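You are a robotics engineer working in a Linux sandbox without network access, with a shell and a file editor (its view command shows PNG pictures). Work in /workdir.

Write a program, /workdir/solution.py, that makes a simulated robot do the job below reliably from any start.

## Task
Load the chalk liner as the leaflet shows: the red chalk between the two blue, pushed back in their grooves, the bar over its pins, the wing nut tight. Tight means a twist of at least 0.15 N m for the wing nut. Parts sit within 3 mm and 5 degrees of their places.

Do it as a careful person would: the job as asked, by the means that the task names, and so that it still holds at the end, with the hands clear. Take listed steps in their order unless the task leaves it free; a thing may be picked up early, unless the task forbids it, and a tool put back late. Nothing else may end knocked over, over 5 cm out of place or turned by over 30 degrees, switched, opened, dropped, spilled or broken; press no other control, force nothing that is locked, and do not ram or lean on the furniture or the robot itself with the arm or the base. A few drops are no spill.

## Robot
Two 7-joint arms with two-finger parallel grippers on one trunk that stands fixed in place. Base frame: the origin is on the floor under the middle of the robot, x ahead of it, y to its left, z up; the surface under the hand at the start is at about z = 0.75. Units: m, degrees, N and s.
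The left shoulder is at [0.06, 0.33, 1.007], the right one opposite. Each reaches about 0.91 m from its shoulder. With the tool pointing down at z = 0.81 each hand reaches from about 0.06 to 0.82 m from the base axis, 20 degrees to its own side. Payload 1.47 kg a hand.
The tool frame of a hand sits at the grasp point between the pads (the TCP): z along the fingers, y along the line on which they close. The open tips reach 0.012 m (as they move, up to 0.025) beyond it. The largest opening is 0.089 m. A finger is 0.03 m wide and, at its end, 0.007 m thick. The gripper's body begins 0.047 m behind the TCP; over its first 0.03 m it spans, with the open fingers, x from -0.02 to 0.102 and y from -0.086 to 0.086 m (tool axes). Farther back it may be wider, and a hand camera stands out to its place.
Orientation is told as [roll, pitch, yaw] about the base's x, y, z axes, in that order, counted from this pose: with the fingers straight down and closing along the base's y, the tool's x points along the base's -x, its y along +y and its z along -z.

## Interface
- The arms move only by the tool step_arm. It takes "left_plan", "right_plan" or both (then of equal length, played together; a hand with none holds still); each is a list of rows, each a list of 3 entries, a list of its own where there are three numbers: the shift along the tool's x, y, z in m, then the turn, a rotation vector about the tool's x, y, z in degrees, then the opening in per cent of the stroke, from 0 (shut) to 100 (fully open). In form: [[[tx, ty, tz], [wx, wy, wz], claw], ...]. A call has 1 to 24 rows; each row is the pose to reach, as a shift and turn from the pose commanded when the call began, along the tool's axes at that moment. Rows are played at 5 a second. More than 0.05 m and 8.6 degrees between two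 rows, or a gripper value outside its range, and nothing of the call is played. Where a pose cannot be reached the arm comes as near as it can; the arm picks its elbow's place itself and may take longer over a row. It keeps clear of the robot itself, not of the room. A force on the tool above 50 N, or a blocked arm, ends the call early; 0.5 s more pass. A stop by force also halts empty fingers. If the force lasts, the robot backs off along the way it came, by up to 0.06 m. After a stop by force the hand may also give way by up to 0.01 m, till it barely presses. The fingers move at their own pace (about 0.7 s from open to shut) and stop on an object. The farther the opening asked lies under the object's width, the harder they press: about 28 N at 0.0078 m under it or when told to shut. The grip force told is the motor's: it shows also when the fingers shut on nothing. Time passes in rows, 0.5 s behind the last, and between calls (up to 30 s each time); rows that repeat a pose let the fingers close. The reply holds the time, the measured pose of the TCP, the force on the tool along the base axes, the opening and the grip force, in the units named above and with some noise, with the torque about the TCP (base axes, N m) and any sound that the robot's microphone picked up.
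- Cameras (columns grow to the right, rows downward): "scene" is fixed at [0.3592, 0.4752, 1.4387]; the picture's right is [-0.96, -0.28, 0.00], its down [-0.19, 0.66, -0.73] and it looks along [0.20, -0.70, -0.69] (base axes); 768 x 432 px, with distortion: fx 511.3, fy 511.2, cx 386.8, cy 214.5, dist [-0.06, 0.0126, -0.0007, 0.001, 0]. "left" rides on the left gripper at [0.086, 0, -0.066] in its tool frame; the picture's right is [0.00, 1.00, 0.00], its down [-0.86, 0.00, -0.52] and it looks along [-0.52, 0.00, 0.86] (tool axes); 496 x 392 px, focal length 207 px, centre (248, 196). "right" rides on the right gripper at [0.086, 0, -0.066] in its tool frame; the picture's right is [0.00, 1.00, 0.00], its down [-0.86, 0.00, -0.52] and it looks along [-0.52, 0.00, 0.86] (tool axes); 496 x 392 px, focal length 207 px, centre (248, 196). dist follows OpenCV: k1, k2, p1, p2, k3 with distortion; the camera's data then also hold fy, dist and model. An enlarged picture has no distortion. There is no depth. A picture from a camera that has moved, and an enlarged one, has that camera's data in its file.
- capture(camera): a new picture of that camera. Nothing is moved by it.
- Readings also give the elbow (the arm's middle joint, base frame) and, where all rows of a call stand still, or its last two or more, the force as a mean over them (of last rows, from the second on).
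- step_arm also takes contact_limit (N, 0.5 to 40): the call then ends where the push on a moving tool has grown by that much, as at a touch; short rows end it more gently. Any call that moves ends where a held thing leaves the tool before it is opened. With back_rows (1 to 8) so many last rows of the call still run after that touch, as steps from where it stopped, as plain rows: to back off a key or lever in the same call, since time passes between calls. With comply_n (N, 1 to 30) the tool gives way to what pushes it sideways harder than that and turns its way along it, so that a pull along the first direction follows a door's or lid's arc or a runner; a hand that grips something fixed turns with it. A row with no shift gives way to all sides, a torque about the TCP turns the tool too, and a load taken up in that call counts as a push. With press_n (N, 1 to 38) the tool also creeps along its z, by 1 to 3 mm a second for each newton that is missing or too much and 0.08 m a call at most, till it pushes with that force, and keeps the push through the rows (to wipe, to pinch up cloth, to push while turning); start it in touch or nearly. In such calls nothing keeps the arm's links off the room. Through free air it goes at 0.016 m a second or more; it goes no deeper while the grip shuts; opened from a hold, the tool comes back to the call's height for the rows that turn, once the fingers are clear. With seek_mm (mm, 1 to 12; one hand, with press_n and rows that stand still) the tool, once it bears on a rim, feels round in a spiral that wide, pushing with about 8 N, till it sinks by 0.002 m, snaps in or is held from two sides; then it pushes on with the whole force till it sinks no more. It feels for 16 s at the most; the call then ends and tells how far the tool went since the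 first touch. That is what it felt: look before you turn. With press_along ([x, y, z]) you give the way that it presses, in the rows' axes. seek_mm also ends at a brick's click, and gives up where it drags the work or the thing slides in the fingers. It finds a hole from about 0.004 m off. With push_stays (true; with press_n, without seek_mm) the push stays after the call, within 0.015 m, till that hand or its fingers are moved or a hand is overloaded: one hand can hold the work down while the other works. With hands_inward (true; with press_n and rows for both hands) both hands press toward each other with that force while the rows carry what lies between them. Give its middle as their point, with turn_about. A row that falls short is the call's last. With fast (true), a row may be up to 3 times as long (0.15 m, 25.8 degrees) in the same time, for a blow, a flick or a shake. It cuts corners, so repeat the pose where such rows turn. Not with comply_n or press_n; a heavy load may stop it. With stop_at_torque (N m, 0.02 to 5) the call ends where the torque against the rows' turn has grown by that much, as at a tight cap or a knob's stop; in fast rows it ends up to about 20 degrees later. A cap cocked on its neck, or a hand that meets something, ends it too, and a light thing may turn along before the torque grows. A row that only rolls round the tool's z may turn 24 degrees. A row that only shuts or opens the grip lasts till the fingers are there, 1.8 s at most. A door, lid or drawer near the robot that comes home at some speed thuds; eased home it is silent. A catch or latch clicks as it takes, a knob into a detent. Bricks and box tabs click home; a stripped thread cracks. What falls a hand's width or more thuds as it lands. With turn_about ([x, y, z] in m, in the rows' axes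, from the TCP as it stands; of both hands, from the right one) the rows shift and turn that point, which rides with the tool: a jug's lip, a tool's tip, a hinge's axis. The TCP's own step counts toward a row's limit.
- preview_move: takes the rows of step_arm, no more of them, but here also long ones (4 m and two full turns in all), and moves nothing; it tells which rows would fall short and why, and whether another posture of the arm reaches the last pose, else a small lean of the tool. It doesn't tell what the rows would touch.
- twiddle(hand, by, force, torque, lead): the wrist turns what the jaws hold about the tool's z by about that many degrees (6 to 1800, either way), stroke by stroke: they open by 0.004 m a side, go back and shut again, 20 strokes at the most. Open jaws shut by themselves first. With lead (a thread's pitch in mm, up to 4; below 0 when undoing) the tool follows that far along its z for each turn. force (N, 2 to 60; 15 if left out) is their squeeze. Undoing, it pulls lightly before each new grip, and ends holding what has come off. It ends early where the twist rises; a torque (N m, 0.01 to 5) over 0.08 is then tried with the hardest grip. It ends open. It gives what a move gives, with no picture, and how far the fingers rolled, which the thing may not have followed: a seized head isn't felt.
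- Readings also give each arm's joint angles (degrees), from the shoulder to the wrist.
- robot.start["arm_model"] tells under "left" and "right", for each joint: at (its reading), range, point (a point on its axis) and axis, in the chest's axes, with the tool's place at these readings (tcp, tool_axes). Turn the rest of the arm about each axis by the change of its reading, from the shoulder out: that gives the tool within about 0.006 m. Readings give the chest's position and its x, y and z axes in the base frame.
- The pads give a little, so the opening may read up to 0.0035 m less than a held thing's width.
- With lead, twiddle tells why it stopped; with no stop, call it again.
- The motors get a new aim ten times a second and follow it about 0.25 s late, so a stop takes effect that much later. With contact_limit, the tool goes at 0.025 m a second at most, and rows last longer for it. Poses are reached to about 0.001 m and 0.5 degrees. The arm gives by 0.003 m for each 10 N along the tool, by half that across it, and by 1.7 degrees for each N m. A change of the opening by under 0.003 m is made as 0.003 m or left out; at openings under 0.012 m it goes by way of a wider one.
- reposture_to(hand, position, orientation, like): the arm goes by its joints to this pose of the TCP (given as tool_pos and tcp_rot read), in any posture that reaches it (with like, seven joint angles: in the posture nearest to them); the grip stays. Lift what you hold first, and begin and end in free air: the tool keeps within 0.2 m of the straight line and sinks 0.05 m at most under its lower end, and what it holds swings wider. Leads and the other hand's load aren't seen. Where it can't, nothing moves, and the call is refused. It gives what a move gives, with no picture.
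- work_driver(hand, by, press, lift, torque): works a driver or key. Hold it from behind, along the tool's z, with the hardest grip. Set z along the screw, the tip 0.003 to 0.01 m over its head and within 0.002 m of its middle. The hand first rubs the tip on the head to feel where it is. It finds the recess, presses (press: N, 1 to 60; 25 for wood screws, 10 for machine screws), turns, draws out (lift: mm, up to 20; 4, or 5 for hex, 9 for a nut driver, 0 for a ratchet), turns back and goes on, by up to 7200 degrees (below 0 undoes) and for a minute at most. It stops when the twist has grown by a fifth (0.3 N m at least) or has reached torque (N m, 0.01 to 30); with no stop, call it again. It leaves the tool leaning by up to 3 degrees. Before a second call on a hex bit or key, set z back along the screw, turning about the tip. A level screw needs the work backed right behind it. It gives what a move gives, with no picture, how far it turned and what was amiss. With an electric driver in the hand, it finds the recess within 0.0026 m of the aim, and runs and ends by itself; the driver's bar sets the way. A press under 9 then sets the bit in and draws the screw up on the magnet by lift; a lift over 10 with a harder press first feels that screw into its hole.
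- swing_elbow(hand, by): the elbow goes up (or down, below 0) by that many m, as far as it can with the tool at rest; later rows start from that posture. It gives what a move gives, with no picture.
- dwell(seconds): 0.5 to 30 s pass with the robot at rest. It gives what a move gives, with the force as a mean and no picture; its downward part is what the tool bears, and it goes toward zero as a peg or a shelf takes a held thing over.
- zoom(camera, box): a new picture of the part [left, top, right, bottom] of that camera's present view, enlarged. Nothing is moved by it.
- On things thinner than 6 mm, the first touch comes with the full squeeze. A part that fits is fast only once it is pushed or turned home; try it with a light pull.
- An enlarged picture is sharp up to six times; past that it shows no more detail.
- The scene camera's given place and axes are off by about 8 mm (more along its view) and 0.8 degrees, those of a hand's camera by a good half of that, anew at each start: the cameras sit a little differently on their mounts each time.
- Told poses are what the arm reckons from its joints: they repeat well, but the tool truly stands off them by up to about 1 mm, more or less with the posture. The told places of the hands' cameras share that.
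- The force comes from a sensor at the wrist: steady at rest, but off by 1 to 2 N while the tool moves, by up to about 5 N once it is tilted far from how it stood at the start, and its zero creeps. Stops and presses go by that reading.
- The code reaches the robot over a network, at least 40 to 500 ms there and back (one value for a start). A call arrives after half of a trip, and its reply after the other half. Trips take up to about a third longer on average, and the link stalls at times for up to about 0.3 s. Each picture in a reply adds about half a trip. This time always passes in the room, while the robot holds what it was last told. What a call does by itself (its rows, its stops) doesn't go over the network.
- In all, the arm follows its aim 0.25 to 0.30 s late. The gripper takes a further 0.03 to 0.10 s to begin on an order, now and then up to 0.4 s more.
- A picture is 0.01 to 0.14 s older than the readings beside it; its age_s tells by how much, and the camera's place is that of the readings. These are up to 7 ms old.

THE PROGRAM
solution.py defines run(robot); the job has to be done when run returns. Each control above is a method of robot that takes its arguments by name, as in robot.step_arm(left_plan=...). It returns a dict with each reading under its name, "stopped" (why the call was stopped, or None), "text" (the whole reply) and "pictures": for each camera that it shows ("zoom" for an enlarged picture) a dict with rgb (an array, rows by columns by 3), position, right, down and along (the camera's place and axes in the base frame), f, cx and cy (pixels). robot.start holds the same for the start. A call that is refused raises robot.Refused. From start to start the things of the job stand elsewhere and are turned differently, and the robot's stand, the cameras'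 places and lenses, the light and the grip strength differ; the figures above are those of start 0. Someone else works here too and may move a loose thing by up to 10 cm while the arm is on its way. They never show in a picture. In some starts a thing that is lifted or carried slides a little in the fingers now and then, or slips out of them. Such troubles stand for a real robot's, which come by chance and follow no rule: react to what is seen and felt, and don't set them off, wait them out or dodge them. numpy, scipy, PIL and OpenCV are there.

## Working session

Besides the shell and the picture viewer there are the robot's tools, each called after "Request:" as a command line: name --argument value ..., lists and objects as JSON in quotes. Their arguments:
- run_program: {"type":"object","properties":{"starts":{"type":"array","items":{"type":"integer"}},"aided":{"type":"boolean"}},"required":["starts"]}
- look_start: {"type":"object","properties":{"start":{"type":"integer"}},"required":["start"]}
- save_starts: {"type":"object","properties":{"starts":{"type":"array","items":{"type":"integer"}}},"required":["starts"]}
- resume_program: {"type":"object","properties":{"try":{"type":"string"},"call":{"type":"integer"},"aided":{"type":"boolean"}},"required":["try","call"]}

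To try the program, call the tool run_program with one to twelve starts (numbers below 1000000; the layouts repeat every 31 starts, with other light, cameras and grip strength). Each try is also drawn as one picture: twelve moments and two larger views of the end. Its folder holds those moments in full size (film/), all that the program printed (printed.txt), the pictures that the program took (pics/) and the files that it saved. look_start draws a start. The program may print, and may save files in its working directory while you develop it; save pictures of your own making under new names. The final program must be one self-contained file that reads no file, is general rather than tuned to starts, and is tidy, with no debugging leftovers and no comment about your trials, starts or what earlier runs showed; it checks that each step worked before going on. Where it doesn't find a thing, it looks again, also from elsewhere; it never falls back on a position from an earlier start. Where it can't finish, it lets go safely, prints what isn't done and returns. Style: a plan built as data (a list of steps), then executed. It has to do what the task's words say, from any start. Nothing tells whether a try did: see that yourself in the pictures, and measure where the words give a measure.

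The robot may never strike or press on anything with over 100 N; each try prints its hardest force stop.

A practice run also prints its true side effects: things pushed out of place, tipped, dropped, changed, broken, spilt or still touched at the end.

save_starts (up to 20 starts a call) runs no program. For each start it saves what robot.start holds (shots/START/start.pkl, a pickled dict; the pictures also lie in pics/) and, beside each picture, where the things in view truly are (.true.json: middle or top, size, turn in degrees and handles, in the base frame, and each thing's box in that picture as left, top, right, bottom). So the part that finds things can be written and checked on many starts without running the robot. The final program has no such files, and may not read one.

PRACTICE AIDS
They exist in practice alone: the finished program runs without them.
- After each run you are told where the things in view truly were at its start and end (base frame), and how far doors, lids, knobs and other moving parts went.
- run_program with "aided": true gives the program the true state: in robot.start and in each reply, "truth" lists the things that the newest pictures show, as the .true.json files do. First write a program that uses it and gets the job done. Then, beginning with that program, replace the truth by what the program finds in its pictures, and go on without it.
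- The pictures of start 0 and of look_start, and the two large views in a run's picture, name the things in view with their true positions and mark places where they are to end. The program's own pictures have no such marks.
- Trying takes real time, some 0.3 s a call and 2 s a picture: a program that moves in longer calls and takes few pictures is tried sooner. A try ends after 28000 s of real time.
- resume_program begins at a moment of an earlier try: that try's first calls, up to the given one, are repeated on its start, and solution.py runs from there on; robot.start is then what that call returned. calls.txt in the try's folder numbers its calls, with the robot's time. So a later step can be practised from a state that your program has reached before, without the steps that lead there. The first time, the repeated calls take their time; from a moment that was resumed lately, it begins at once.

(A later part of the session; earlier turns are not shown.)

```bash
cd /workdir; cat dev/src/f_handle.py
```

```text
# ------------------------------------------------------------------- picking up, putting down

# tool: the pose in which the part is taken; held: the part's pose in the tool's frame after that.
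Grip = namedtuple("Grip", "cost tool held hold opening")
# The shut fingers go down to the pose tool, unless they meet that force, and then along the pull.
Drag = namedtuple("Drag", "merit tool force pull")
HOVER = 30 * MM
NUT_LEAN = 22       # a nut let go at this angle from upright falls onto its foot
RAKE = 40 * MM      # how far a part that lies out of reach is drawn in at a time
FAIR_DRAG = 0.02    # with less merit than this the fingers only graze the part


def grips(part, pose, holds):
    """Ways to take the part as it lies, the best first; whether they are free is not yet known."""
    found = []
    for hold, side in product(holds, (1, -1)):
        point, line = apply(pose, hold.point), side * pose[:3, :3] @ hold.line
        if abs(line[2]) > part.steepest:
            continue
        across = unit(np.cross(line, -Z))
        square = frame(axes=np.c_[across, line, np.cross(across, line)])
        for tilt, lean in product((0, 6, -6, 12, -12, 24, -24, 36, -36, -48, -60), hold.leans):
            axes = square @ turn(x=lean) @ turn(y=tilt)
            squared = frame(point, rot(swing(line, axes[:3, 1]))) @ frame(-point) @ pose
            for aside, (rank, depth) in product(hold.asides, enumerate(hold.depths)):
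                tool = frame(point) @ axes @ shift(-aside * MM, 0, depth * MM - tip_reach(hold.width))
                held = part.tidy(inv(tool) @ squared, -Z)
                cost = (hold.cost + abs(tilt) / 12 + abs(lean) / 7 + 0.4 * rank + 0.03 * abs(aside)
                        + 0.4 * (abs(aside) > 11) + (apply(held, part.shape.middle)[0] < -15 * MM))
                found.append(Grip(cost, tool, held, hold, hold.width + 10 * MM))
    return sorted(found, key=lambda grip: grip.cost)


def able_hands(cell, *tools):
    """The hands that can come down to all of these poses, the one that is at work first."""
    return [hand for hand in sorted(cell.hands, key=lambda hand: hand in cell.parked)
            if all(hand.can(tool) and hand.can(raised(tool, HOVER)) for tool in tools)]


def plan(cell, part, pose, goals, suits=None):
    """The best (hand, grip, goal) that takes the part from this pose to one of the goals, or None."""
    moving = [part, *cell.riders(part)]
    for grip in filter(suits, grips(part, pose, part.holds)):
        if able_hands(cell, grip.tool) and free(cell, [part], grip, grip.tool):
            for hand, goal in product(able_hands(cell, grip.tool), goals):
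                tool = goal @ inv(grip.held)
                if hand.can(tool) and hand.can(raised(tool, HOVER)) and free(cell, moving, grip, tool):
                    return hand, grip, goal
    return None


def free(cell, but, grip, tool, margin=0.7 * MM):
    """Whether, but for these parts, the fingers have room to come down at this pose, and to shut."""
    return cell.room(tool, grip.hold.width, *but) > margin and all(
        cell.room(raised(tool, height), grip.opening, *but) > margin + height / 8 for height in (0, 8 * MM, HOVER))


def lay_bys(cell, part, rests):
    """Poses in which the part could be put down on the free table in front of the board."""
    poses = []
    for y, yaw, rest in product((0.06, -0.03, 0.15, -0.13), range(0, 360, 30), rests):
        pose = cell.board @ shift(-0.16, y) @ turn(z=yaw) @ rest @ frame(-part.shape.middle)
        pose = raised(pose, cell.board[2, 3] - BOARD_THICKNESS - part.bottom(pose))
        if all(gap(part.shape, pose, *thing) > 12 * MM for thing in cell.things(part)):
            poses.append(pose)
    return poses


def ledges(cell):
    """Poses in which the nut lies on the board's front edge, its lower wing sticking out over it.

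    The pads end short of the fingertips, so only there can they get behind that wing's tip.
    """
    nut, poses = cell.nut, []
    for y, side, same in product((0.07, 0.135, -0.15), (90, -90), nut.symmetries):
        pose = cell.board @ shift(BOARD.low[0] + 11.5 * MM, y) @ turn(y=-16) @ turn(x=side) @ same
        pose = raised(pose, cell.board[2, 3] - nut.bottom(pose))
        if all(gap(NUT, pose, *thing) > 12 * MM for thing in cell.things(nut)[1:]):
            poses.append(pose)
    return poses


def descend(cell, hand, tool, force):
    """Feels the way down to a pose; where the fingers meet something, the next plans keep clear."""
    if hand.feel(tool, force) and hand.place[2] > tool[2, 3] + 1.5 * MM:
        cell.obstacles.append((under_fingertips(hand.opening), hand.pose))
        raise Setback("the fingers met something on their way down")


def straddle(cell, part, hand, grip):
    """Lowers the open fingers round the part, looking once more from above it and once down there.

    Gives the part's pose in the tool's frame as it will be when they are shut.
    """
    def look():
        before = apply(part.pose, grip.hold.point)
        cell.look_again(part, hand)
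        if abs(part.pose[2, :3] @ grip.hold.line - planned[2, :3] @ grip.hold.line) > 0.2:
            raise Setback(f"the {part.name} has rolled")
        return apply(part.pose, grip.hold.point) - before

    hand.asked, planned = grip.opening, part.pose
    cell.travel(hand, raised(grip.tool, HOVER))
    moved, point = look(), apply(part.pose, grip.hold.point)
    tool = frame(point) @ turn(z=rotvec(part.pose @ inv(planned))[2]) @ frame(moved - point) @ grip.tool
    if not free(cell, [part], grip, tool, -0.5 * MM):
        raise Setback(f"there is no room beside the {part.name}")
    descend(cell, hand, raised(tool, 14 * MM), 5)
    hand.go(raised(tool, 14 * MM), 0.7 * MM)
    descend(cell, hand, tool, 3)
    moved = look()
    if norm(moved) > 3.5 * MM:
        raise Setback(f"the {part.name} has moved")
    return frame((moved + tool[:3, 3] - hand.place) @ tool[:3, :3] * (1, 0, 1)) @ grip.held


def shut(hand, part, grip, least):
    """Shuts the fingers, which have to stop between the least width and the planned one."""
    hand.jaws(grip.hold.width - grip.hold.squeeze)
    if not hand.holding or not least < hand.opening < grip.hold.width + 1.5 * MM:
        hand.jaws(grip.opening)
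        raise Setback(f"the fingers did not shut on the {part.name}")


def lift(cell, load):
    cell.load, cell.obstacles = load, []
    if load.hand.feel(raised(load.hand.pose, 15 * MM), 6, step=4 * MM):
        raise Setback(f"the {load.part.name} does not come up")


def pick(cell, part, hand, grip):
    held = straddle(cell, part, hand, grip)
    shut(hand, part, grip, grip.hold.width - 4 * MM)
    lift(cell, Load(hand, part, held, grip))
    check_load(cell)


def check_load(cell):
    """Makes sure that the part is still in the fingers, and measures how it sits there."""
    hand, part, held, grip = cell.load
    others = cell.things(part)[1:]
    if not hand.holding:
        raise Setback(f"the {part.name} has left the fingers")
    view = hand.close_up(around(part.shape, hand.pose @ held, 8 * MM))
    found = best_of(fit([view], part.shape, view.tool @ held, slack, others, part.colour, view.tool[:3, :3],
                        grip.hold.point) for slack in grip.hold.shifts)
    if found.score < 0.33:
        raise Setback(f"the {part.name} sits oddly in the fingers")
    cell.load = cell.load._replace(held=part.tidy(inv(view.tool) @ found.pose, -Z))
    part.pose = hand.pose @ cell.load.held


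def resting(cell, part, pose):
    """Where the part would come to rest under this pose."""
    return part.rests(part.tidy(pose), partial(cell.level, part))[0]


def let_go(cell):
    """Opens the fingers and takes the hand up off the part."""
    hand, part, held, grip = cell.load
    cell.load = None
    part.pose = resting(cell, part, hand.pose @ held)
    hand.jaws(grip.opening)
    hand.move(raised(hand.pose, HOVER), 10 * MM)


def set_down(cell):
    """Lowers what is carried till it touches what is under it, and lets go."""
    hand, part, held, _ = cell.load
    above_table = part.bottom(hand.pose @ held) - cell.board[2, 3] + BOARD_THICKNESS
    hand.feel(raised(hand.pose, -above_table - 3 * MM), 2.5, step=2.5 * MM)
    let_go(cell)


def put_down(cell, goal):
    """Takes what is carried to a pose on the table or the board."""
    hand, part = cell.load[:2]
    cell.travel(hand, raised(goal, 22 * MM) @ inv(cell.load.held))
    check_load(cell)
    tool = goal @ inv(cell.load.held)
    if not hand.can(tool) or cell.room(tool, hand.opening, part) < -MM:
        tool = frame(goal[:3, 3] - part.pose[:3, 3]) @ hand.pose
    hand.move(raised(tool, 10 * MM), 5 * MM)
    set_down(cell)


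def carry_to_table(cell):
    """Takes what is held over a free spot of the table, turning it as little as it can.

    It keeps far from the mat's middle, as the holder may just have been moved from there.
    """
    hand, part, held, _ = cell.load
    hand.move(raised(hand.pose, HOVER), 10 * MM)
    spots = lay_bys(cell, part, [frame(axes=(hand.pose @ held)[:3, :3])])
    tools = [tool for tool in (raised(spot, HOVER) @ inv(held) for spot in spots)
             if hand.can(tool) and cell.room(raised(tool, 3 * MM - HOVER), hand.opening, part) > 0]
    if tools:
        cell.travel(hand, min(tools, key=lambda tool: hand.off(tool)[1] * MM - norm((tool @ held - cell.board)[:2, 3])))


def scoop(cell, part):
    """Takes a part that offers no proper hold to the table, between jaws from any side that has room.

    Tells whether there was such a side.  Wide, slanting or shallow jaws may only squeeze the part out,
    so they get their chance every other time.
    """
    holds, middle = [], part.feet.mean(axis=0)
    depths, leeway = ((5.2, 3.5, 2, 0.8), 3.4) if next(cell.bold) else ((5.2, 3.5), 2.5)
    for yaw in range(0, 180, 10):
        line = rot(Z * yaw)[:, 0] @ part.pose[:3, :3]
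        along = (part.shape.points - middle) @ line
        width = np.ptp(along)
        if width < 70 * MM:
            holds.append(Hold(middle + line * (along.max() - width / 2), line, width, width, depths,
                              width / (20 * MM), leans=(0,)))
    ways = grips(part, part.pose, holds)
    for grip in ways:
        if grip.cost < ways[0].cost + leeway and able_hands(cell, grip.tool) and free(cell, [part], grip, grip.tool):
            hand = able_hands(cell, grip.tool)[0]
            held = straddle(cell, part, hand, grip)
            shut(hand, part, grip, 2 * MM)
            lift(cell, Load(hand, part, held, grip))
            carry_to_table(cell)
            set_down(cell)
            return True
    return False


def reaching(cell, rolls):
    """The tool's axes with the fingers slanting outward, which takes them farthest."""
    return [(cell.board @ turn(y=-tilt) @ turn(z=roll) @ DOWN)[:3, :3] for tilt, roll in product((20, 28, 36), rolls)]


def rakings(cell, part):
    """Ways to draw a part inward with the shut fingers, from behind or from one side."""
    def distances(places):
        return claw.distance(((points - places[:, None]) @ axes).reshape(-1, 3), 4 * MM).reshape(-1, len(points))

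    claw, points = fingers_at(0), apply(part.pose, part.shape.at[::1 + len(part.shape.at) // 300])
    pulls = [pull for pull in (-RAKE * (cell.board @ turn(z=yaw))[:3, 0] for yaw in (0, 22, -22, 45, -45, 65, -65))
             if all(gap(part.shape, frame(pull * share + 3 * MM * Z) @ part.pose, *thing) > MM
                    for share, thing in product((0.3, 0.6, 1), cell.things(part)))]
    spots = box(*(np.arange(along.min() - 20 * MM, along.max() + 20 * MM, 2 * MM) for along in points.T[:2]),
                part.bottom(part.pose) + np.array([2, 6]) * MM)
    for axes in reaching(cell, (180, 135, -135, 90, -90, 60, -60)):
        corners = claw.points @ axes.T
        edge = corners[corners[:, 2] < corners[:, 2].min() + 0.5 * MM].mean(axis=0)
        if able_hands(cell, frame(part.place - edge, axes)):
            places = spots[np.abs(distances(spots - edge).min(axis=1) - 2.5 * MM) < MM] - edge
            behind = (distances(places - RAKE / 4 * cell.board[:3, 0]) < -MM).mean(axis=1)
            for pull in pulls:
                for place, hooked, caught in zip(places, behind, distances(places + pull / 5) < -1.2 * MM):
                    if caught.mean() > 0.005:
                        miss = norm(np.cross(points[caught].mean(axis=0) - part.place, unit(pull))[2])
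                        merit = (caught.mean() / 3 + hooked) * -pull[0] / (miss + 15 * MM)
                        yield Drag(merit, frame(place, axes), 2.5, pull)


def rollings(cell, part):
    """Ways to roll a chalk off the rim: the fingertips bear on it, and it rolls across their end."""
    outward, on_board = cell.board[:3, 0], inv(cell.board) @ part.pose
    if part in cell.chalks and on_board[0, 3] > BOARD.high[0] - RAKE and abs(on_board[0, 0]) < 0.4:
        for axes, length, along in product(reaching(cell, (90, -90)), np.arange(3, 11) * MM, (0, 25 * MM, -25 * MM)):
            across = unit(np.cross(axes[:, 2], np.cross(outward, axes[:, 2])))
            touch = apply(part.pose, along * X) - CHALK_RADIUS * axes[:, 2]
            tool = frame(touch + (length - 5 * MM) * across - 3.5 * MM * Z, axes) @ shift(z=-tip_reach(0))
            yield Drag(FAIR_DRAG + length - axes[2, 2] / 50 - abs(along) / 5, tool, 12, -length * (outward + across))


def best_drag(cell, part):
    """The best way to draw the part inward for which a hand has the reach and the room, or None."""
    for drag in sorted([*rakings(cell, part), *rollings(cell, part)], key=lambda drag: -drag.merit):
        if (able_hands(cell, drag.tool)
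                and all(cell.room(frame(drag.pull * share) @ drag.tool, 0, part) > 1.2 * MM for share in (0, 0.5, 1))
                and cell.room(raised(drag.tool, HOVER), STROKE / 2) > 3 * MM):
            return drag
    return None


def rake(cell, part, drag):
    """Draws a part that no jaws can take toward the robot."""
    hand = able_hands(cell, drag.tool)[0]
    hand.asked, before = STROKE / 2, part.place
    cell.travel(hand, raised(drag.tool, HOVER))
    cell.look_again(part, hand)
    tool = frame((part.place - before) * LEVEL) @ drag.tool
    hand.jaws(0)
    hand.go(tool @ shift(z=-20 * MM), 0.7 * MM)
    hand.feel(tool, drag.force, step=2 * MM)
    hand.feel(frame(drag.pull) @ hand.pose, 2 * drag.force)
    hand.move(raised(hand.pose, HOVER), 10 * MM)
    part.pose = frame(drag.pull * LEVEL / 2) @ part.pose


def on_holder(cell, part, seat):
    """How the part lies off its seat: its shift along the holder's axes, and its angle."""
    if part.pose is None:
        return np.full(3, np.inf), np.inf
    poses = [part.tidy(inv(cell.holder.pose) @ part.pose) @ symmetry for symmetry in part.symmetries]
    return poses[0][:3, 3] - seat[:3, 3], min(norm(rotvec(inv(seat) @ pose)) for pose in poses)


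def reach_at_stud(cell, pose):
    """How much reach a hand has to spare over the stud with the holder at this pose."""
    return max(hand.spare_reach(tool_pose(apply(pose, (0, STUD_Y, 0.085)), 0)) for hand in cell.hands)


def within_reach(cell, pose):
    """The holder's pose, brought as much nearer as the work at the stud needs."""
    while reach_at_stud(cell, pose) < 22 * MM:
        pose = frame(-5 * MM * X) @ pose
    return pose


def move_holder(cell, goal, height):
    """Takes the holder by its handle to a pose, lifted by that height."""
    holder = cell.holder
    move = plan(cell, holder, holder.pose, [goal])
    if not move:
        raise Setback("no hand can take the holder")
    hand, grip, _ = move
    held = straddle(cell, holder, hand, grip)
    shut(hand, holder, grip, grip.hold.width - 6 * MM)
    if height:
        level = shift(*holder.pose[:2, 3], goal[2, 3]) @ turn(z=azimuth(holder.pose[:3, 0]))
        for pose in (level, goal):
            hand.feel(raised(pose, height) @ inv(held), 10)
        hand.feel(raised(hand.pose, -height - MM), 3, step=2 * MM)
    else:
        hand.feel(frame((goal - holder.pose)[:3, 3] * LEVEL) @ hand.pose, 10)
    cell.update(holder, hand.pose @ held)
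    hand.jaws(grip.opening)
    hand.go(raised(hand.pose, HOVER), 5 * MM, step=10 * MM)
    cell.locate(holder)


def draw_off(cell, part):
    """Slides the holder away from a part that lies against it; tells whether it was slid."""
    def room(way):
        return gap(HOLDER, frame(way) @ holder.pose, part.shape, part.pose, 40 * MM)

    holder = cell.holder
    before = room(np.zeros(3))
    if Part.bottom(part, part.pose) > holder.pose[2, 3] + 6 * MM or before > 20 * MM:
        return False
    others = cell.things(holder, part, *cell.riders(holder))
    ways = [way for length in (35, 25, 16) for way in ring(0, 0, 0, length * MM)
            if room(way) > before + 10 * MM and room(way / 3) > before + MM]
    for way in sorted(ways, key=lambda way: -room(way) - 3 * room(way / 3)):
        goal = frame(way) @ holder.pose
        if (not cell.overhangs(holder, goal) and reach_at_stud(cell, goal) > -15 * MM
                and all(gap(HOLDER, raised(goal, 3 * MM), *other) > MM for other in others)
                and plan(cell, holder, holder.pose, [goal])):
            move_holder(cell, goal, 0)
            return True
    return False


def take_neighbour(cell, part):
    """Takes what lies next to a part to the table, the bar first if it is on top; tells whether it did."""
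    for other in cell.next_to(part, part.pose, 18 * MM):
        if part is not cell.bar and cell.bar in cell.next_to(other, other.pose, 2 * MM):
            other = cell.bar
        move = plan(cell, other, other.pose, lay_bys(cell, other, [np.eye(4)]))
        if move and norm(on_holder(cell, cell.nut, NUT_SEAT)[0][:2]) > 3 * MM:
            pick(cell, other, *move[:2])
            put_down(cell, move[2])
            return True
    return False


def way_aside(cell, part, seats, suits):
    """A plan that takes the part to the table, to where it can be taken for one of the seats.

    A nut that lies on its side is stood up there, if need be by way of the board's edge.
    """
    if part is cell.nut and part.pose[2, 2] < 0.7:
        standing = lay_bys(cell, part, [turn(x=lean) for lean in (NUT_LEAN, -NUT_LEAN)])
        return plan(cell, part, part.pose, standing, tips_only) or plan(cell, part, part.pose, ledges(cell))
    handy = (pose for pose in lay_bys(cell, part, [np.eye(4)]) if not seats or plan(cell, part, pose, seats, suits))
    return plan(cell, part, part.pose, list(islice(handy, 16)))


def set_aside(cell, part, seats=(), suits=None):
    """Moves the part to the table or toward it; where room has to be made for that, the step starts over."""
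    move = way_aside(cell, part, seats, suits)
    cornered = part is cell.nut and part in cell.next_to(cell.holder, cell.holder.pose, 10 * MM)
    if (move and not cornered) or not draw_off(cell, part):
        if move:
            pick(cell, part, *move[:2])
            put_down(cell, move[2])
            return
        if scoop(cell, part):
            return
        cell.obstacles = []
        drag = best_drag(cell, part)
        if (drag and drag.merit > FAIR_DRAG) or not take_neighbour(cell, part):
            if not drag:
                raise Setback(f"the {part.name} lies where no hand can take it")
            rake(cell, part, drag)
            return
    cell.obstacles = []
    cell.locate(part)
    set_aside(cell, part)
    raise Setback(f"room had to be made for the {part.name}")


def fetch(cell, part, seats, suits):
    """Takes the part with a grip that suits one of its seats on the holder, and gives that seat."""
    for _ in range(8):
        cell.locate(part)
        goals = [cell.holder.pose @ seat for seat in seats]
        move = plan(cell, part, part.pose, goals, suits)
        if move:
            pick(cell, part, *move[:2])
            return inv(cell.holder.pose) @ move[2]
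        set_aside(cell, part, goals, suits)
    raise Setback(f"the {part.name} could not be taken so as to fit")


def tips_only(grip):
    return grip.hold is Nut.tips
```

```bash
cd /workdir; cat dev/src/e_cell.py; cat dev/xb.sh dev/build.sh; cat dev/x19.py dev/x20.py
```

```text
# --------------------------------------------------------------- the workplace and its things

TABLE_ABOUT = 0.75
LOOKING_HEIGHT, OVERVIEW_HEIGHT = 0.10, 0.19
# How far a fit may move a thing: three shifts (mm) and three turns (degrees).
RESTING, TUMBLED, ANYHOW = (5, 5, 0.3, 0.6, 0.6, 5), (5, 5, 7, 14, 14, 5), (3, 3, 7, 15, 15, 15)
Load = namedtuple("Load", "hand part held grip")


def around(shape, pose, margin):
    """Points that enclose a shape with a margin."""
    return np.vstack([apply(pose, shape.points) + margin * way for way in (X, -X, Y, -Y)])


class Cell:
    """The two hands, what is known of the things, and the ways to look at them and move among them."""

    def __init__(self, robot):
        self.robot = robot
        self.right, self.left = self.hands = Hand(robot, "right"), Hand(robot, "left")
        self.board = None
        self.holder, self.bar, self.nut = Holder("holder"), Bar("bar"), Nut("wing nut", brass)
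        self.chalks = [Chalk("blue chalk", blue), Chalk("red chalk", red), Chalk("blue chalk", blue)]
        self.parts = [self.holder, *self.chalks, self.bar, self.nut]
        self.parked = set()
        self.obstacles = []     # (shape, pose) of unseen things that the fingers have met
        self.missed = None      # the part and the place at which a look from the grasp last missed it
        self.load = None
        self.clamped = False
        self.sides, self.bold = cycle((-100, 100, 0)), cycle((False, True))

    def things(self, *but):
        if self.load:
            self.load.part.pose = self.load.hand.pose @ self.load.held
        return [(BOARD, self.board)] + [(part.shape, part.pose) for part in self.parts
                                        if part.pose is not None and part not in but]

    def level(self, part, points, share=100):
        """The height of what may lie under this part at these points; with none, the board's."""
        if points is None:
            return self.board[2, 3]
        above = self.parts[[type(other) for other in self.parts].index(type(part)):]
        heights = [shape.height(apply(inv(pose), points)) + pose[2, 3] for shape, pose in self.things(*above)]
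        return max(np.percentile(np.max(heights, axis=0).clip(min=0), share, method="lower"),
                   self.board[2, 3] - BOARD_THICKNESS)

    def overhangs(self, part, pose):
        """Whether the part stands out over the board's edge, where it may have tipped."""
        points = apply(inv(self.board) @ pose, part.shape.points)[:, :2]
        return np.maximum(BOARD.low[:2] - points, points - BOARD.high[:2]).max() > 5 * MM

    def next_to(self, part, pose, within):
        """The other loose parts within that distance of this one at that pose, the nearest first."""
        gaps = {other: gap(part.shape, pose, other.shape, other.pose, 2 * within) for other in self.parts[1:]
                if other is not part and other.pose is not None}
        return sorted((other for other in gaps if gaps[other] < within), key=gaps.get)

    def room(self, tool, opening, *but):
        """The least room around the hand at this pose; the gripper's body has to keep farther off."""
        least = np.inf
        for shape, pose in [(SURROUNDINGS, self.board), *self.obstacles, *self.things(*but)]:
            least = min(least, gap(fingers_at(opening), tool, shape, pose),
                        gap(GRIPPER, tool, shape, pose, 25 * MM) - 6 * MM)
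            if least < 0:
                break
        return least

    # ---- moving about

    def passable(self, hand, start, goal):
        """Whether the straight way between two poses is within reach and clear of everything."""
        carried = self.load[1:2] if self.load else ()
        for tool in hand.route(start, goal, 0.02)[::-2]:
            if hand.spare_reach(tool) < 2 * MM or self.room(tool, max(hand.asked, hand.opening), *carried) < 7 * MM:
                return False
            if carried and any(gap(carried[0].shape, tool @ self.load.held, shape, pose) < 10 * MM
                               for shape, pose in self.things(*carried)):
                return False
        return True

    def travel(self, hand, goal, within=2 * MM):
        """Brings a hand to a pose over the things, on the lowest way that is clear."""
        for other in self.hands:
            if other is not hand or (hand.cramped and not self.load):
                self.park(other)
        self.parked.discard(hand)
        lowest = self.board[2, 3] + (0.064 if self.load else 0.075)
        for lift, inward in product(np.arange(0, 0.16, 0.012), (0, 0.06)):
            ends = [raised(end, max(0, lowest + lift - end[2, 3])) for end in (hand.pose, goal)]
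            vias = [hand.drawn_in(end, inward) for end in ends] if inward else []
            way = [ends[0], *vias, ends[1]]
            if all(self.passable(hand, a, b) for a, b in zip(way, way[1:])):
                break
        else:
            way = [hand.drawn_in(raised(end, max(0, lowest + 0.1 - end[2, 3]))) for end in (hand.pose, goal)]
        step = 0.02 if self.load else 0.04
        for pose in way:
            if min(norm(hand.pose - pose), norm(goal - pose)) > MM:
                hand.go(pose, 8 * MM, step)
        hand.go(goal, within, step)

    def park(self, hand):
        """Takes a hand up and aside, out of the other one's way, with the arm in a roomy posture."""
        if hand in self.parked:
            return
        rest = tool_pose(hand.shoulder + (0.39, -0.17 * hand.sense, 0), -90 * hand.sense)
        if hand.place[2] < TABLE_ABOUT + 0.15:
            hand.move(raised(hand.pose, 0.05))
            hand.move(hand.drawn_in(raised(hand.pose, 0.06), 0.05))
        hand.move(rest)
        if hand.joints[1] < 30 or hand.cramped or hand.off(rest)[0] > 0.02:
            hand.reposture(rest)
        if hand.off(rest)[0] > 0.02:
            raise Setback(f"the {hand.side} hand does not get out of the way")
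        self.parked.add(hand)

    def viewpoint(self, hand, target, height, wrist):
        """A pose from which the hand's camera looks down on a point, and how poor it is."""
        options = []
        for yaw in range(0, 360, 20):
            wish = tool_pose(target + height * Z, yaw) @ shift(x=-0.45 * height)
            tool = hand.drawn_in(wish)
            x, y, z = apply(inv(tool @ CAMERA), target)
            if hand.can(tool) and self.room(tool, STROKE) > 10 * MM:
                options.append((abs(hand.wrist_at(tool) - wrist) / 200 + norm(tool - wish) / 0.04
                                + 4 * max(0, abs(x / z) - 0.5) + 8 * max(0, abs(y / z + 0.3) - 0.35), tool))
        return min(options, key=lambda option: option[0], default=(np.inf, None))

    def look_at(self, target, height, wrist=None):
        """Brings the handiest camera over a point, the wrist near that angle or as it is; gives its hand."""
        options = [(*self.viewpoint(hand, target, height, hand.wrist if wrist is None else wrist), hand)
                   for hand in self.hands]
        _, tool, hand = min(options, key=lambda option: option[0] + 1.5 * (option[2] in self.parked))
        if tool is None:
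            raise Setback("no camera can be brought there")
        hand.asked = STROKE
        self.travel(hand, tool, 10 * MM)
        return hand

    # ---- finding things

    def possible(self, part, pose):
        """Whether the part could lie there: not on the leaflet, and not where its twin is."""
        place = apply(pose, part.shape.middle)
        x, y, _ = apply(inv(self.board), place)
        twins = [other for other in self.parts
                 if other is not part and other.name == part.name and other.pose is not None]
        return (-0.35 < x < BOARD.high[0] and abs(y) < 0.42
                and all(norm((other.place - place)[:2]) > 8 * MM for other in twins))

    def fit(self, part, views, pose, slack):
        """The part's fit at rest near a pose; it may turn out to lie higher or aslant."""
        def fitted(start, slack):
            one = fit(views, part.shape, start, slack, others, part.colour)
            sunk = sum(shape.buries(apply(inv(there) @ one.pose, part.shape.at)) for shape, there in others)
            return one if sunk < 0.12 and one.count >= 25 else one._replace(score=0.0)

        others = self.things(part)
        rests = [pose] if slack is ANYHOW else part.rests(pose, partial(self.level, part))
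        found = best_of(fitted(rest, slack) for rest in (rests if slack is RESTING else rests[:1]))
        slide = part.slide(views, found.pose, others)
        if abs(slide) > 2 * MM:
            found = fitted(found.pose @ shift(slide), slack)
        aslant = np.abs(apply(rests[0], part.shape.points) - apply(pose, part.shape.points)).max() > 2 * MM
        poor = found.score < part.sure and (aslant or found.score > 0.2) and part is not self.holder
        propped = aslant and part is self.bar
        tipped = part in (self.holder, self.bar) and self.overhangs(part, found.pose)
        if slack is RESTING and (poor or propped or tipped):
            tumbled = fitted(pose if aslant else found.pose, TUMBLED)
            found = tumbled if tumbled.score > found.score + (0.06 if propped else 0.12) else found
        if not part.shown(views, found.pose, others) or not self.possible(part, found.pose):
            return found._replace(score=0.0)
        return found._replace(pose=part.tidy(found.pose))

    def fit_anyhow(self, part, views, poses):
        """The part's best fit at rest near one of these poses, or else caught on something at an angle."""
        view = max(views, key=lambda view: view.detail(apply(poses[0], part.shape.middle)))
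        views, slack = ([view], (*RESTING[:5], 16)) if part is self.nut else (views, RESTING)
        found = best_of(self.fit(part, views, pose, slack) for pose in poses)
        if found.score > part.sure:
            return found
        tumbled = best_of([found] + [self.fit(part, [view], pose, ANYHOW) for pose in part.tumbles(view, poses[0])])
        return tumbled if tumbled.score > max(found.score + 0.08, part.sure - 0.05) else found

    def candidates(self, part, views):
        """Fits of the part anywhere in the pictures, the best first."""
        groups = (group for group in part.guesses(views, partial(self.level, part)) if self.possible(part, group[0]))
        found = []
        for group in islice(groups, 5):
            found.append(self.fit_anyhow(part, views, group))
            if part in (self.nut, self.bar) and found[-1].score > part.sure:
                break
        return sorted(found, key=lambda one: -one.score)

    def still_there(self, part, view):
        """Brings the part's pose up to date if the picture shows it about where it was."""
        found = self.fit(part, [view], part.pose, RESTING)
        if found.score > part.good:
            self.update(part, found.pose)
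        return found.score > part.good

    def look_again(self, part, hand):
        """A last look at a part from the hand that goes for it.

        Where such a look has missed it before and it was found there all the same, the view is to blame.
        """
        if not self.still_there(part, hand.close_up(around(part.shape, part.pose, 10 * MM))):
            missed, self.missed = self.missed, (part, part.place)
            if missed is None or missed[0] is not part or norm(missed[1] - part.place) > 4 * MM:
                raise Setback(f"the {part.name} is no longer where it was")

    def riders(self, part):
        """The parts that go along with this one, as those that lie on the holder do."""
        if part is not self.holder or part.pose is None:
            return []
        places = {other: apply(inv(part.pose), other.place) for other in self.parts[1:]
                  if other.pose is not None and not (self.load and other is self.load.part)}
        return [other for other, (x, y, z) in places.items() if abs(x) < 0.045 and -0.075 < y < 0 and z > GROOVE_FLOOR]

    def update(self, part, pose):
        for other in self.riders(part):
            other.pose = pose @ inv(part.pose) @ other.pose
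        part.pose = pose

    def follow_board(self, view):
        """Keeps up with the board, which lies loose on the table."""
        found = fit([view], MAT, self.board, (6, 6, 0.1, 0.1, 0.1, 2), self.things()[1:], green)
        if found.count < 40:
            return
        if found.score < GOOD_FIT:
            rough = find_mat([view], self.board[2, 3] + MAT_TOP)
            found = fit([view], MAT, rough.pose, (15, 15, 0.1, 0.1, 0.1, 4), self.things()[1:], green)
        moved = norm(apply(found.pose, MAT.points) - apply(self.board, MAT.points), axis=1).max()
        if found.score > GOOD_FIT and moved > 3 * MM:
            self.board = shift(*found.pose[:2, 3], self.board[2, 3]) @ turn(z=azimuth(found.pose[:3, 0]))

    def confirm(self, part):
        """Takes a close look where the part is thought to be; tells whether it was found there."""
        for _ in range(3):
            aim = part.place
            hand = self.look_at(aim, LOOKING_HEIGHT)
            view = hand.close_up(around(part.shape, part.pose, 18 * MM))
            found = [self.fit(part, [view], part.pose, RESTING)]
            if found[0].score < part.sure + 0.08 or (part is self.nut and part.pose[2, 2] < 0.9):
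                found += self.candidates(part, [view])[:1]
            best = best_of(found)
            if best.score < part.good:
                return False
            self.update(part, best.pose)
            if norm(part.place - aim) < 12 * MM:
                return True
        return False

    def locate(self, part):
        """Finds a part: where it was last seen, else around there, else all over the workplace.

        Each search looks from another side than the one before it.
        """
        last = [] if part.pose is None else [part.place]
        if last and self.confirm(part):
            return
        spots = apply(self.board, box((0.06, -0.07, -0.2), (-0.2, 0, 0.2), (0,)))
        spots = sorted(spots, key=lambda spot: norm(spot - (last or [apply(self.board, 0.1 * X)])[0]))
        wrist = next(self.sides)
        for spot in [*last, *spots]:
            hand = self.look_at(spot, OVERVIEW_HEIGHT, wrist)
            views = [hand.picture()]
            self.follow_board(views[0])
            if part.colour:
                views.append(hand.close_up(spot + box((-0.11, 0.11), (-0.12, 0.12), (0,))))
            for found in self.candidates(part, views)[:2]:
                if found.score > part.good - 0.15:
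                    self.update(part, found.pose)
                    if self.confirm(part):
                        return
        part.pose = None
        raise Setback(f"the {part.name} is nowhere to be seen")
#!/bin/bash
cd /workdir; cat dev/src/*.py dev/hooks.py dev/x_head.py $1 > solution.py; python3 -c "import solution"
#!/bin/bash
cd /workdir
if [ "$1" = final ]; then cat dev/src/*.py > solution.py; else cat dev/src/*.py dev/hooks.py $1 > solution.py; fi
python3 -c "import solution" && wc -l solution.py
START=73
def _run(robot):
    now=dict(robot.start); s0=pickle.load(open(f'/workdir/shots/{START}/start.pkl','rb'))
    class R:
        start={**s0,**{k:v for k,v in now.items() if k not in ('pictures','arm_model','chest position')}}
        def __getattr__(self,n): return getattr(robot,n)
    cell=Cell(R())
    go_on(cell,"the board found",READY)
    for c,s in zip(cell.chalks,CHALK_SEATS): c.pose=cell.holder.pose@s
    cell.bar.pose=cell.holder.pose@BAR_SEAT
    for k in range(2):
        if attempt(start_nut,cell): break
        attempt(make_safe,cell)
def _run(robot):
    cell=from_log(robot,'070_start67',67,321,['left'])
    for k in range(3):
        if attempt(seat_chalk,cell,2): break
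        attempt(make_safe,cell)
```

```bash
cd /workdir; cat dev/src/g_steps.py dev/src/z_plan.py
```

```text
# ------------------------------------------------------------------------------ the steps

def find_board(cell):
    """The board's rough pose, from the first pictures or else from pictures taken for it."""
    pictures = cell.robot.start["pictures"]
    views = [View(pictures["scene"])] + [View(pictures[hand.side], None, hand.opening) for hand in cell.hands]
    found = find_mat(views, TABLE_ABOUT + BOARD_THICKNESS + MAT_TOP)
    for hand in cell.hands:
        if found.score < 0.25:
            hand.go(tool_pose((0.5, -0.15 * hand.sense, 1.05), -90 * hand.sense), 10 * MM)
            views.append(hand.picture())
            cell.parked.discard(hand)
            cell.park(hand)
            found = find_mat(views, TABLE_ABOUT + BOARD_THICKNESS + MAT_TOP)
    if found.score < 0.25:
        raise Setback("the board with its green mat is nowhere to be seen")
    cell.board = found.pose


def survey(cell, hand):
    """Pictures of the mat: four with the wrist turned round, and two from the sides, which tell the camera's roll."""
    def picture():
        hand.rest(2)
        return hand.picture()

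    over = cell.board[:3, 3] + (-0.03, 0, 0.17)
    first = tool_pose(over, azimuth(over - hand.shoulder) - 40 * hand.sense)
    cell.travel(hand, hand.drawn_in(first), 10 * MM)
    views = [picture()]
    for _ in range(3):
        hand.spin(90 * hand.sense)
        views.append(picture())
    for tool in [hand.drawn_in(shift(y=aside) @ hand.pose) for aside in (0.08, -0.08)]:
        hand.go(tool, 10 * MM)
        views.append(picture())
    return views


def prepare(cell, side):
    """Calibrates a hand: its camera on the mat's edges, its height by a touch on the table."""
    hand = getattr(cell, side)
    hand.mount, hand.balance, hand.asked = np.eye(4), np.ones(3), STROKE
    views = survey(cell, hand)
    rough = find_mat(views, cell.board[2, 3] + MAT_TOP)
    if rough.score < 0.25:
        raise Setback("the mat is not under the hand")
    cell.board, hand.asked = rough.pose, 0

    spot = apply(cell.board, (-0.15, 0, 0))
    spot[2] = TABLE_ABOUT + tip_reach(0)
    touch = tool_pose(spot, azimuth(spot - hand.shoulder) + 90 * hand.sense)
    cell.travel(hand, raised(touch, 0.03))
    touched = hand.feel(raised(touch, -0.03), 2.5)
    top = hand.place[2] - tip_reach(0) + BOARD_THICKNESS
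    hand.go(raised(hand.pose, 0.05), 10 * MM)
    if not touched:
        raise Setback("the table was not felt")

    hand.mount, cell.board, miss = calibrate(views, raised(cell.board, top - cell.board[2, 3]))
    if miss > 0.5:
        raise Setback("the pictures of the mat do not agree")
    hand.balance = colour_balance(views, cell.board)
    for view in views:
        view.rgb *= hand.balance
    for part in cell.parts:
        if part.pose is None:
            found = cell.candidates(part, views)
            part.pose = found[0].pose if found and found[0].score > 0.4 else None


def head_view(cell, hand):
    """A close picture of the holder's head and what is on it; brings the holder's pose up to date."""
    holder = cell.holder
    view = hand.close_up(apply(holder.pose, box((-58, 58), (-108, 30), (5, 32)) * MM))
    for angle in (0, -9, 9, -18, 18):
        found = cell.fit(holder, [view], holder.pose @ NUT_SEAT @ turn(z=angle) @ inv(NUT_SEAT), RESTING)
        if found.score > GOOD_FIT:
            cell.update(holder, found.pose)
            return view
    raise Setback("the holder is no longer where it was")


def aim(cell, pose):
    """Brings what is carried to a pose in the holder's frame, correcting by what the camera sees."""
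    hand = cell.load.hand
    for _ in range(3):
        head_view(cell, hand)
        check_load(cell)
        tool = cell.holder.pose @ pose @ inv(cell.load.held)
        distance, angle = hand.off(tool)
        if distance > 0.4 * MM or angle > 0.7:
            hand.go(tool, 0.5 * MM, step=5 * MM)
        if distance < 2 * MM and angle < 2:
            return


def lower(cell, pose, force, step):
    """Lowers what is carried to a pose in the holder's frame; tells how far above it that ended."""
    hand = cell.load.hand
    tool = cell.holder.pose @ pose @ inv(cell.load.held)
    hand.feel(raised(hand.pose, tool[2, 3] - hand.place[2]), force, step)
    return hand.place[2] - tool[2, 3]


def seen_at(cell, part, seat):
    """Whether a fresh look shows the part near its seat; brings its pose up to date."""
    if norm(on_holder(cell, part, seat)[0]) > 30 * MM:
        return False
    hand = cell.look_at(apply(cell.holder.pose, (0, -45 * MM, HOLDER_TOP)), LOOKING_HEIGHT)
    return cell.still_there(part, head_view(cell, hand))


def ready_holder(cell):
    """Finds the holder and what is on it, takes off a fallen nut or bar, and sees that it lies well."""
    def touches(part):
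        return part in cell.next_to(cell.holder, cell.holder.pose, 3 * MM)

    cell.locate(cell.holder)
    for part, placed in ((cell.nut, nut_is_on), (cell.bar, bar_is_on)):
        for _ in range(3):
            if not touches(part) or placed(cell):
                break
            cell.locate(part)
            if touches(part) and not placed(cell):
                set_aside(cell, part)
    for chalk, seat in zip(cell.chalks, CHALK_SEATS):
        if touches(chalk) and not seen_at(cell, chalk, seat):
            cell.locate(chalk)
    if cell.overhangs(cell.holder, cell.holder.pose):
        move_holder(cell, within_reach(cell, raised(cell.board, MAT_TOP)), 6 * MM)
    elif reach_at_stud(cell, cell.holder.pose) < 12 * MM:
        move_holder(cell, within_reach(cell, cell.holder.pose), 0)
    if cell.overhangs(cell.holder, cell.holder.pose) or reach_at_stud(cell, cell.holder.pose) < 10 * MM:
        raise Setback("the holder does not lie on the board within reach")


def push_back(cell, chalk, seat, short):
    """Pushes a chalk along its groove with the side of the shut fingers."""
    seat = cell.holder.pose @ seat
    for hand, yaw in product(cell.hands, (180, 0)):
        home = seat @ shift(-CHALK_HALF - FINGER_HALF + MM, 0, tip_reach(0) - 4 * MM) @ turn(z=yaw) @ DOWN
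        start = frame(-seat[:3, 0] * (short + 9 * MM)) @ home
        if hand.can(raised(start, HOVER)) and hand.can(home):
            hand.asked = 0
            cell.travel(hand, raised(start, HOVER))
            if not hand.feel(start, 3):
                hand.feel(home, 8, step=2 * MM)
                chalk.pose = seat
                hand.go(start)
            hand.go(raised(start, HOVER), 5 * MM)
            return
    raise Setback(f"no hand reaches the end of the {chalk.name}")


def chalk_is_in(cell, groove):
    """Whether the chalk lies right back in its groove; one that lies short of that is pushed back."""
    chalk, seat = cell.chalks[groove], CHALK_SEATS[groove]
    for _ in range(3):
        if not seen_at(cell, chalk, seat):
            return False
        (aside, along, up), angle = on_holder(cell, chalk, seat)
        if abs(aside) > 2 * MM or abs(up) > 2 * MM or angle > 3.5 or along > 1.5 * MM:
            return False
        if along > (-2.2 if cell.clamped else -1.3) * MM:
            return True
        if cell.clamped:
            stroke(cell, LOOSENING, cell.nut.place)
        push_back(cell, chalk, seat, -along)
    return False


def clear_groove(cell, chalk, seat):
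    """Takes away what lies in a chalk's groove or across it."""
    for _ in range(6):
        strays = cell.next_to(chalk, seat, 14 * MM)
        if not strays:
            return
        cell.locate(strays[0])
        if strays[0] in cell.next_to(chalk, seat, 14 * MM):
            set_aside(cell, strays[0])
    raise Setback(f"the groove of the {chalk.name} is not clear")


def seat_chalk(cell, groove):
    """Lays a chalk in its groove a little short of the end, and slides it back."""
    chalk = cell.chalks[groove]
    if chalk_is_in(cell, groove):
        return
    if chalk.pose is None or norm(on_holder(cell, chalk, CHALK_SEATS[groove])[0]) < 30 * MM:
        cell.locate(chalk)
        if chalk_is_in(cell, groove):
            return
    if nut_is_on(cell):
        raise Setback(f"the {chalk.name} is out of its groove under the screwed-on bar")
    clear_groove(cell, chalk, cell.holder.pose @ CHALK_SEATS[groove])
    seat = fetch(cell, chalk, [CHALK_SEATS[groove] @ end for end in chalk.symmetries], lambda grip: grip.cost < 3)
    hand, short = cell.load.hand, shift(y=-5 * MM) @ seat
    cell.travel(hand, cell.holder.pose @ raised(short, 22 * MM) @ inv(cell.load.held))
    aim(cell, raised(short, 9 * MM))
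    if lower(cell, raised(short, 0.6 * MM), 2.5, 2 * MM) > 2 * MM:
        raise Setback(f"the {chalk.name} does not go into its groove")
    head_view(cell, hand)
    check_load(cell)
    _, along, up = on_holder(cell, chalk, seat)[0]
    if up > 4 * MM:
        raise Setback(f"the {chalk.name} lies on something over its groove")
    hand.feel(frame(cell.holder.pose[:3, 1] * (0.8 * MM - along)) @ hand.pose, 5, step=1.5 * MM)
    let_go(cell)
    if not chalk_is_in(cell, groove):
        raise Setback(f"the {chalk.name} does not lie in its groove")


def bar_is_on(cell):
    if not seen_at(cell, cell.bar, BAR_SEAT):
        return False
    off, angle = on_holder(cell, cell.bar, BAR_SEAT)
    return norm(off[:2]) < 2 * MM and abs(off[2]) < 1.8 * MM and angle < 3


def seat_bar(cell):
    """Lowers the bar over the stud and the pins, its wide side to the chalks, and lets it down."""
    if bar_is_on(cell):
        return
    fetch(cell, cell.bar, [raised(BAR_SEAT, 4 * MM)], lambda grip: grip.cost < 1.5)
    over = raised(BAR_SEAT, STUD_TOP + 4 * MM + BAR_HALF[2] - BAR_SEAT[2, 3])
    hand = cell.load.hand
    cell.travel(hand, cell.holder.pose @ raised(over, 8 * MM) @ inv(cell.load.held))
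    for _ in range(4):
        aim(cell, over)
        if lower(cell, raised(BAR_SEAT, -MM), 3, 2 * MM) < 7 * MM:
            break
        hand.go(cell.holder.pose @ over @ inv(cell.load.held), step=5 * MM)
    else:
        raise Setback("the bar does not go over its pins")
    let_go(cell)
    cell.bar.pose = cell.holder.pose @ BAR_SEAT
    if not bar_is_on(cell):
        raise Setback("the bar does not lie flat over its pins")


def check_chalks(cell):
    for groove, chalk in enumerate(cell.chalks):
        if not chalk_is_in(cell, groove):
            raise Setback(f"the {chalk.name} is not back in its groove")


# ---- the wing nut

WRIST_RANGE = 150               # strokes keep the wrist within so many degrees of its middle
WINGS_FREE = 50 * MM            # the opening at which the fingers pass round the wings
# A kind of stroke: its angle (clockwise), the angle of each row, the push that keeps the loose holder
# from turning along, and the twist that ends it (N m).  Tightening goes to twice the twist asked for.
Stroke = namedtuple("Stroke", "angle step press twist")
RUNNING, TIGHTENING, LOOSENING = Stroke(180, 20, 12, 0.12), Stroke(180, 8, 28, 0.30), Stroke(-60, 5, 35, 0.8)


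def nut_height(cell):
    return on_holder(cell, cell.nut, NUT_SEAT)[0][2]


def nut_is_on(cell):
    """Whether a fresh look shows the nut upright on the stud."""
    if norm(on_holder(cell, cell.nut, NUT_SEAT)[0]) > 20 * MM:
        return False
    return on_stud(cell, cell.look_at(cell.nut.place, LOOKING_HEIGHT))


def on_stud(cell, hand):
    """Whether the hand's camera shows the nut on the stud; brings its height and turn up to date."""
    def on_axis(height, pose):
        seat = cell.holder.pose @ raised(NUT_SEAT, height)
        return seat @ turn(z=azimuth(pose[:3, 0]) - azimuth(seat[:3, 0]))

    head_view(cell, hand)
    highest = STUD_TOP - NUT_SEAT[2, 3]
    guess = on_axis(np.clip(nut_height(cell), 0, highest), cell.nut.pose)
    view = hand.close_up(around(NUT, guess, 8 * MM))
    found = fit([view], NUT, guess, (1.2, 1.2, 2, 1.5, 1.5, 20), cell.things(cell.nut)[1:], brass)
    # One picture tells the distance least well: slide the fit along the line of sight onto the stud.
    ray = unit(apply(found.pose, NUT.middle) - view.eye)
    place = found.pose[:3, 3] + ray * ((guess - found.pose)[:2, 3] @ ray[:2]) / (ray[:2] @ ray[:2] + 0.08)
    off = apply(inv(cell.holder.pose @ NUT_SEAT), place)
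    if found.score < 0.4 or norm(off[:2]) > 2 * MM or off[2] > highest + 1.5 * MM or found.pose[2, 2] < 0.99:
        return False
    cell.nut.pose = on_axis(off[2], found.pose)
    return True


def start_nut(cell):
    """Holds the nut just over the stud and lets it settle onto the thread by its own weight.

    Pushed on by the stiff arm, it would jerk the light holder as the thread takes, and the chalks with it.
    """
    if nut_is_on(cell):
        return
    cell.clamped = False
    fetch(cell, cell.nut, [NUT_START @ turn(z=yaw) for yaw in range(0, 360, 30)], square_pinch)
    hand = cell.load.hand
    start = min((NUT_START @ turn(z=yaw) for yaw in range(0, 360, 5)),
                key=lambda seat: abs(hand.wrist_at(cell.holder.pose @ seat @ inv(cell.load.held)) + 120))
    cell.travel(hand, cell.holder.pose @ raised(start, 12 * MM) @ inv(cell.load.held))
    aim(cell, raised(start, 2.5 * MM))
    cell.nut.pose, cell.load = hand.pose @ cell.load.held, None
    hand.jaws(WINGS_FREE)
    if not on_stud(cell, hand):
        raise Setback("the nut has not stayed on the stud")


def square_pinch(grip):
    return grip.hold is Nut.pinch and grip.held[2, 2] < -0.999 and abs(grip.held[0, 3]) < MM


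def take_wings(cell, way):
    """Shuts the fingers on the wings of the nut on the stud, the wrist ready for a stroke that way."""
    def pinch(hand):
        place = apply(cell.nut.pose, Nut.pinch.point) + (tip_reach(0) - 2.8 * MM) * Z
        return min((tool_pose(place, azimuth(cell.nut.pose[:3, 0]) + half) for half in (0, 180)),
                   key=lambda tool: abs(way * hand.wrist_at(tool) + WRIST_RANGE - 95))

    def check(hand):
        if not on_stud(cell, hand):
            raise Setback("the nut is not on the stud")

    hand = max(cell.hands, key=lambda hand: min(hand.spare_reach(pinch(hand)), 20 * MM)
               + 12 * MM * (hand not in cell.parked))
    hand.asked = WINGS_FREE
    if hand.off(pinch(hand))[0] > 9 * MM:
        cell.travel(hand, raised(pinch(hand), HOVER))
        check(hand)
        hand.feel(pinch(hand), 3)
    else:
        hand.spin(hand.wrist_at(pinch(hand)) - hand.wrist_at(hand.pose))
        hand.go(pinch(hand))
    check(hand)
    tool = pinch(hand)
    if hand.off(tool)[0] > 0.4 * MM or hand.off(tool)[1] > 1.5:
        hand.go(tool, 0.6 * MM, step=4 * MM)
    hand.jaws(0)
    if not hand.holding or hand.opening > 4.5 * MM:
        hand.jaws(WINGS_FREE)
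        raise Setback("the fingers did not shut on the wings")
    return hand


def stroke(cell, kind, home):
    """Turns the nut by one stroke and gives the angle; notes whether the twist ended it.

    The loose holder creeps a little with each stroke, so it is drawn back till the nut is at home.
    """
    way = np.sign(kind.angle)
    hand = take_wings(cell, way)
    held, start, place = inv(hand.pose) @ cell.nut.pose, hand.wrist, hand.place
    hand.rest(5, press_n=kind.press)
    stopped = hand.spin(way * min(abs(kind.angle), WRIST_RANGE - way * hand.wrist), kind.step,
                        press_n=kind.press, stop_at_torque=kind.twist)
    cell.clamped, angle = "torque" in (stopped or ""), hand.wrist - start
    hand.ease()
    astray = (home - hand.place) * LEVEL
    if norm(astray) > 8 * MM:
        hand.feel(frame(unit(astray) * 8 * MM) @ hand.pose, 6, step=2 * MM)
    cell.update(cell.holder, frame((hand.place - place) * LEVEL) @ cell.holder.pose)
    cell.nut.pose = hand.pose @ held
    hand.jaws(WINGS_FREE)
    hand.move(raised(hand.pose, 5 * MM))
    return angle


def run_nut_down(cell):
    """Screws the nut on lightly till it stands just above the bar."""
    home = cell.nut.place
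    for _ in range(30):
        if cell.clamped or nut_height(cell) < 1.6 * MM:
            return
        stroke(cell, RUNNING, home)
    raise Setback("the nut does not run down the stud")


def tighten(cell):
    """Turns the nut till the twist is reached, and makes sure that it is reached again at once."""
    reached, home = False, cell.nut.place
    for _ in range(20):
        if stroke(cell, TIGHTENING, home) < 25 and reached and cell.clamped:
            return
        reached = cell.clamped
    raise Setback("the nut does not come tight")


def check_all(cell):
    """The last look: every part in its place."""
    check_chalks(cell)
    if not bar_is_on(cell):
        raise Setback("the bar does not lie flat over its pins")
    if not cell.clamped or not nut_is_on(cell) or nut_height(cell) > 3.5 * MM:
        raise Setback("the nut is not tight on the bar")


def hands_clear(cell):
    for hand in cell.hands:
        cell.park(hand)


def make_safe(cell):
    """After a setback: sets down what is still held, frees the hands and looks for what fell."""
    load = cell.load
    if load and load.hand.holding:
        if load.part is cell.nut and norm(on_holder(cell, cell.nut, NUT_START)[0]) < 5 * MM:
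            let_go(cell)        # the thread may have taken it
            return
        try:
            carry_to_table(cell)
        finally:
            set_down(cell)
        return
    cell.load = None
    if load:
        load.part.pose = resting(cell, load.part, load.hand.pose @ load.held)
    for hand in cell.hands:
        if hand.place[2] < TABLE_ABOUT + 0.1:
            hand.move(raised(hand.pose, HOVER), 10 * MM)
    if load:
        cell.locate(load.part)


# ------------------------------------------------------------------------------- the plan

# After a setback the plan goes on from the step named by resume; steps that are done only look.
Step = namedtuple("Step", "name action arguments setbacks resume")
READY = "the holder found and clear"

PLAN = [
    Step("the board found", find_board, (), 1, None),
    Step("the left hand calibrated", prepare, ("left",), 2, None),
    Step("the right hand calibrated", prepare, ("right",), 2, None),
    Step(READY, ready_holder, (), 5, None),
    Step("a blue chalk back in the far groove", seat_chalk, (2,), 8, READY),
    Step("the red chalk back in the middle groove", seat_chalk, (1,), 8, READY),
    Step("a blue chalk back in the near groove", seat_chalk, (0,), 8, READY),
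    Step("the bar over its pins", seat_bar, (), 10, READY),
    Step("the chalks still right back", check_chalks, (), 3, READY),
    Step("the wing nut on its thread", start_nut, (), 12, READY),
    Step("the chalks not shaken out", check_chalks, (), 3, READY),
    Step("the wing nut run down", run_nut_down, (), 6, READY),
    Step("the chalks right back before they are clamped", check_chalks, (), 3, READY),
    Step("the wing nut tight", tighten, (), 4, READY),
    Step("every part seen in its place", check_all, (), 2, READY),
    Step("the hands clear", hands_clear, (), 2, None),
]


def attempt(action, *arguments):
    """Carries out an action; tells whether it went through."""
    try:
        action(*arguments)
    except Setback as setback:
        print("  setback:", setback)
        return False
    except (ArithmeticError, LookupError, TypeError, ValueError, cv2.error) as fault:
        print("  setback: the pictures or readings made no sense:", repr(fault))
        return False
    return True


def run(robot):
    cell, names = Cell(robot), [step.name for step in PLAN]
    setbacks, number = Counter(), 0
    while number < len(PLAN):
        step = PLAN[number]
        if attempt(step.action, cell, *step.arguments):
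            print("done:", step.name)
            number += 1
            continue
        setbacks[step.name] += 1
        attempt(make_safe, cell)
        if setbacks[step.name] > step.setbacks:
            attempt(hands_clear, cell)
            print("NOT DONE:", "; ".join(names[number:]))
            return
        number = names.index(step.resume or step.name)
```

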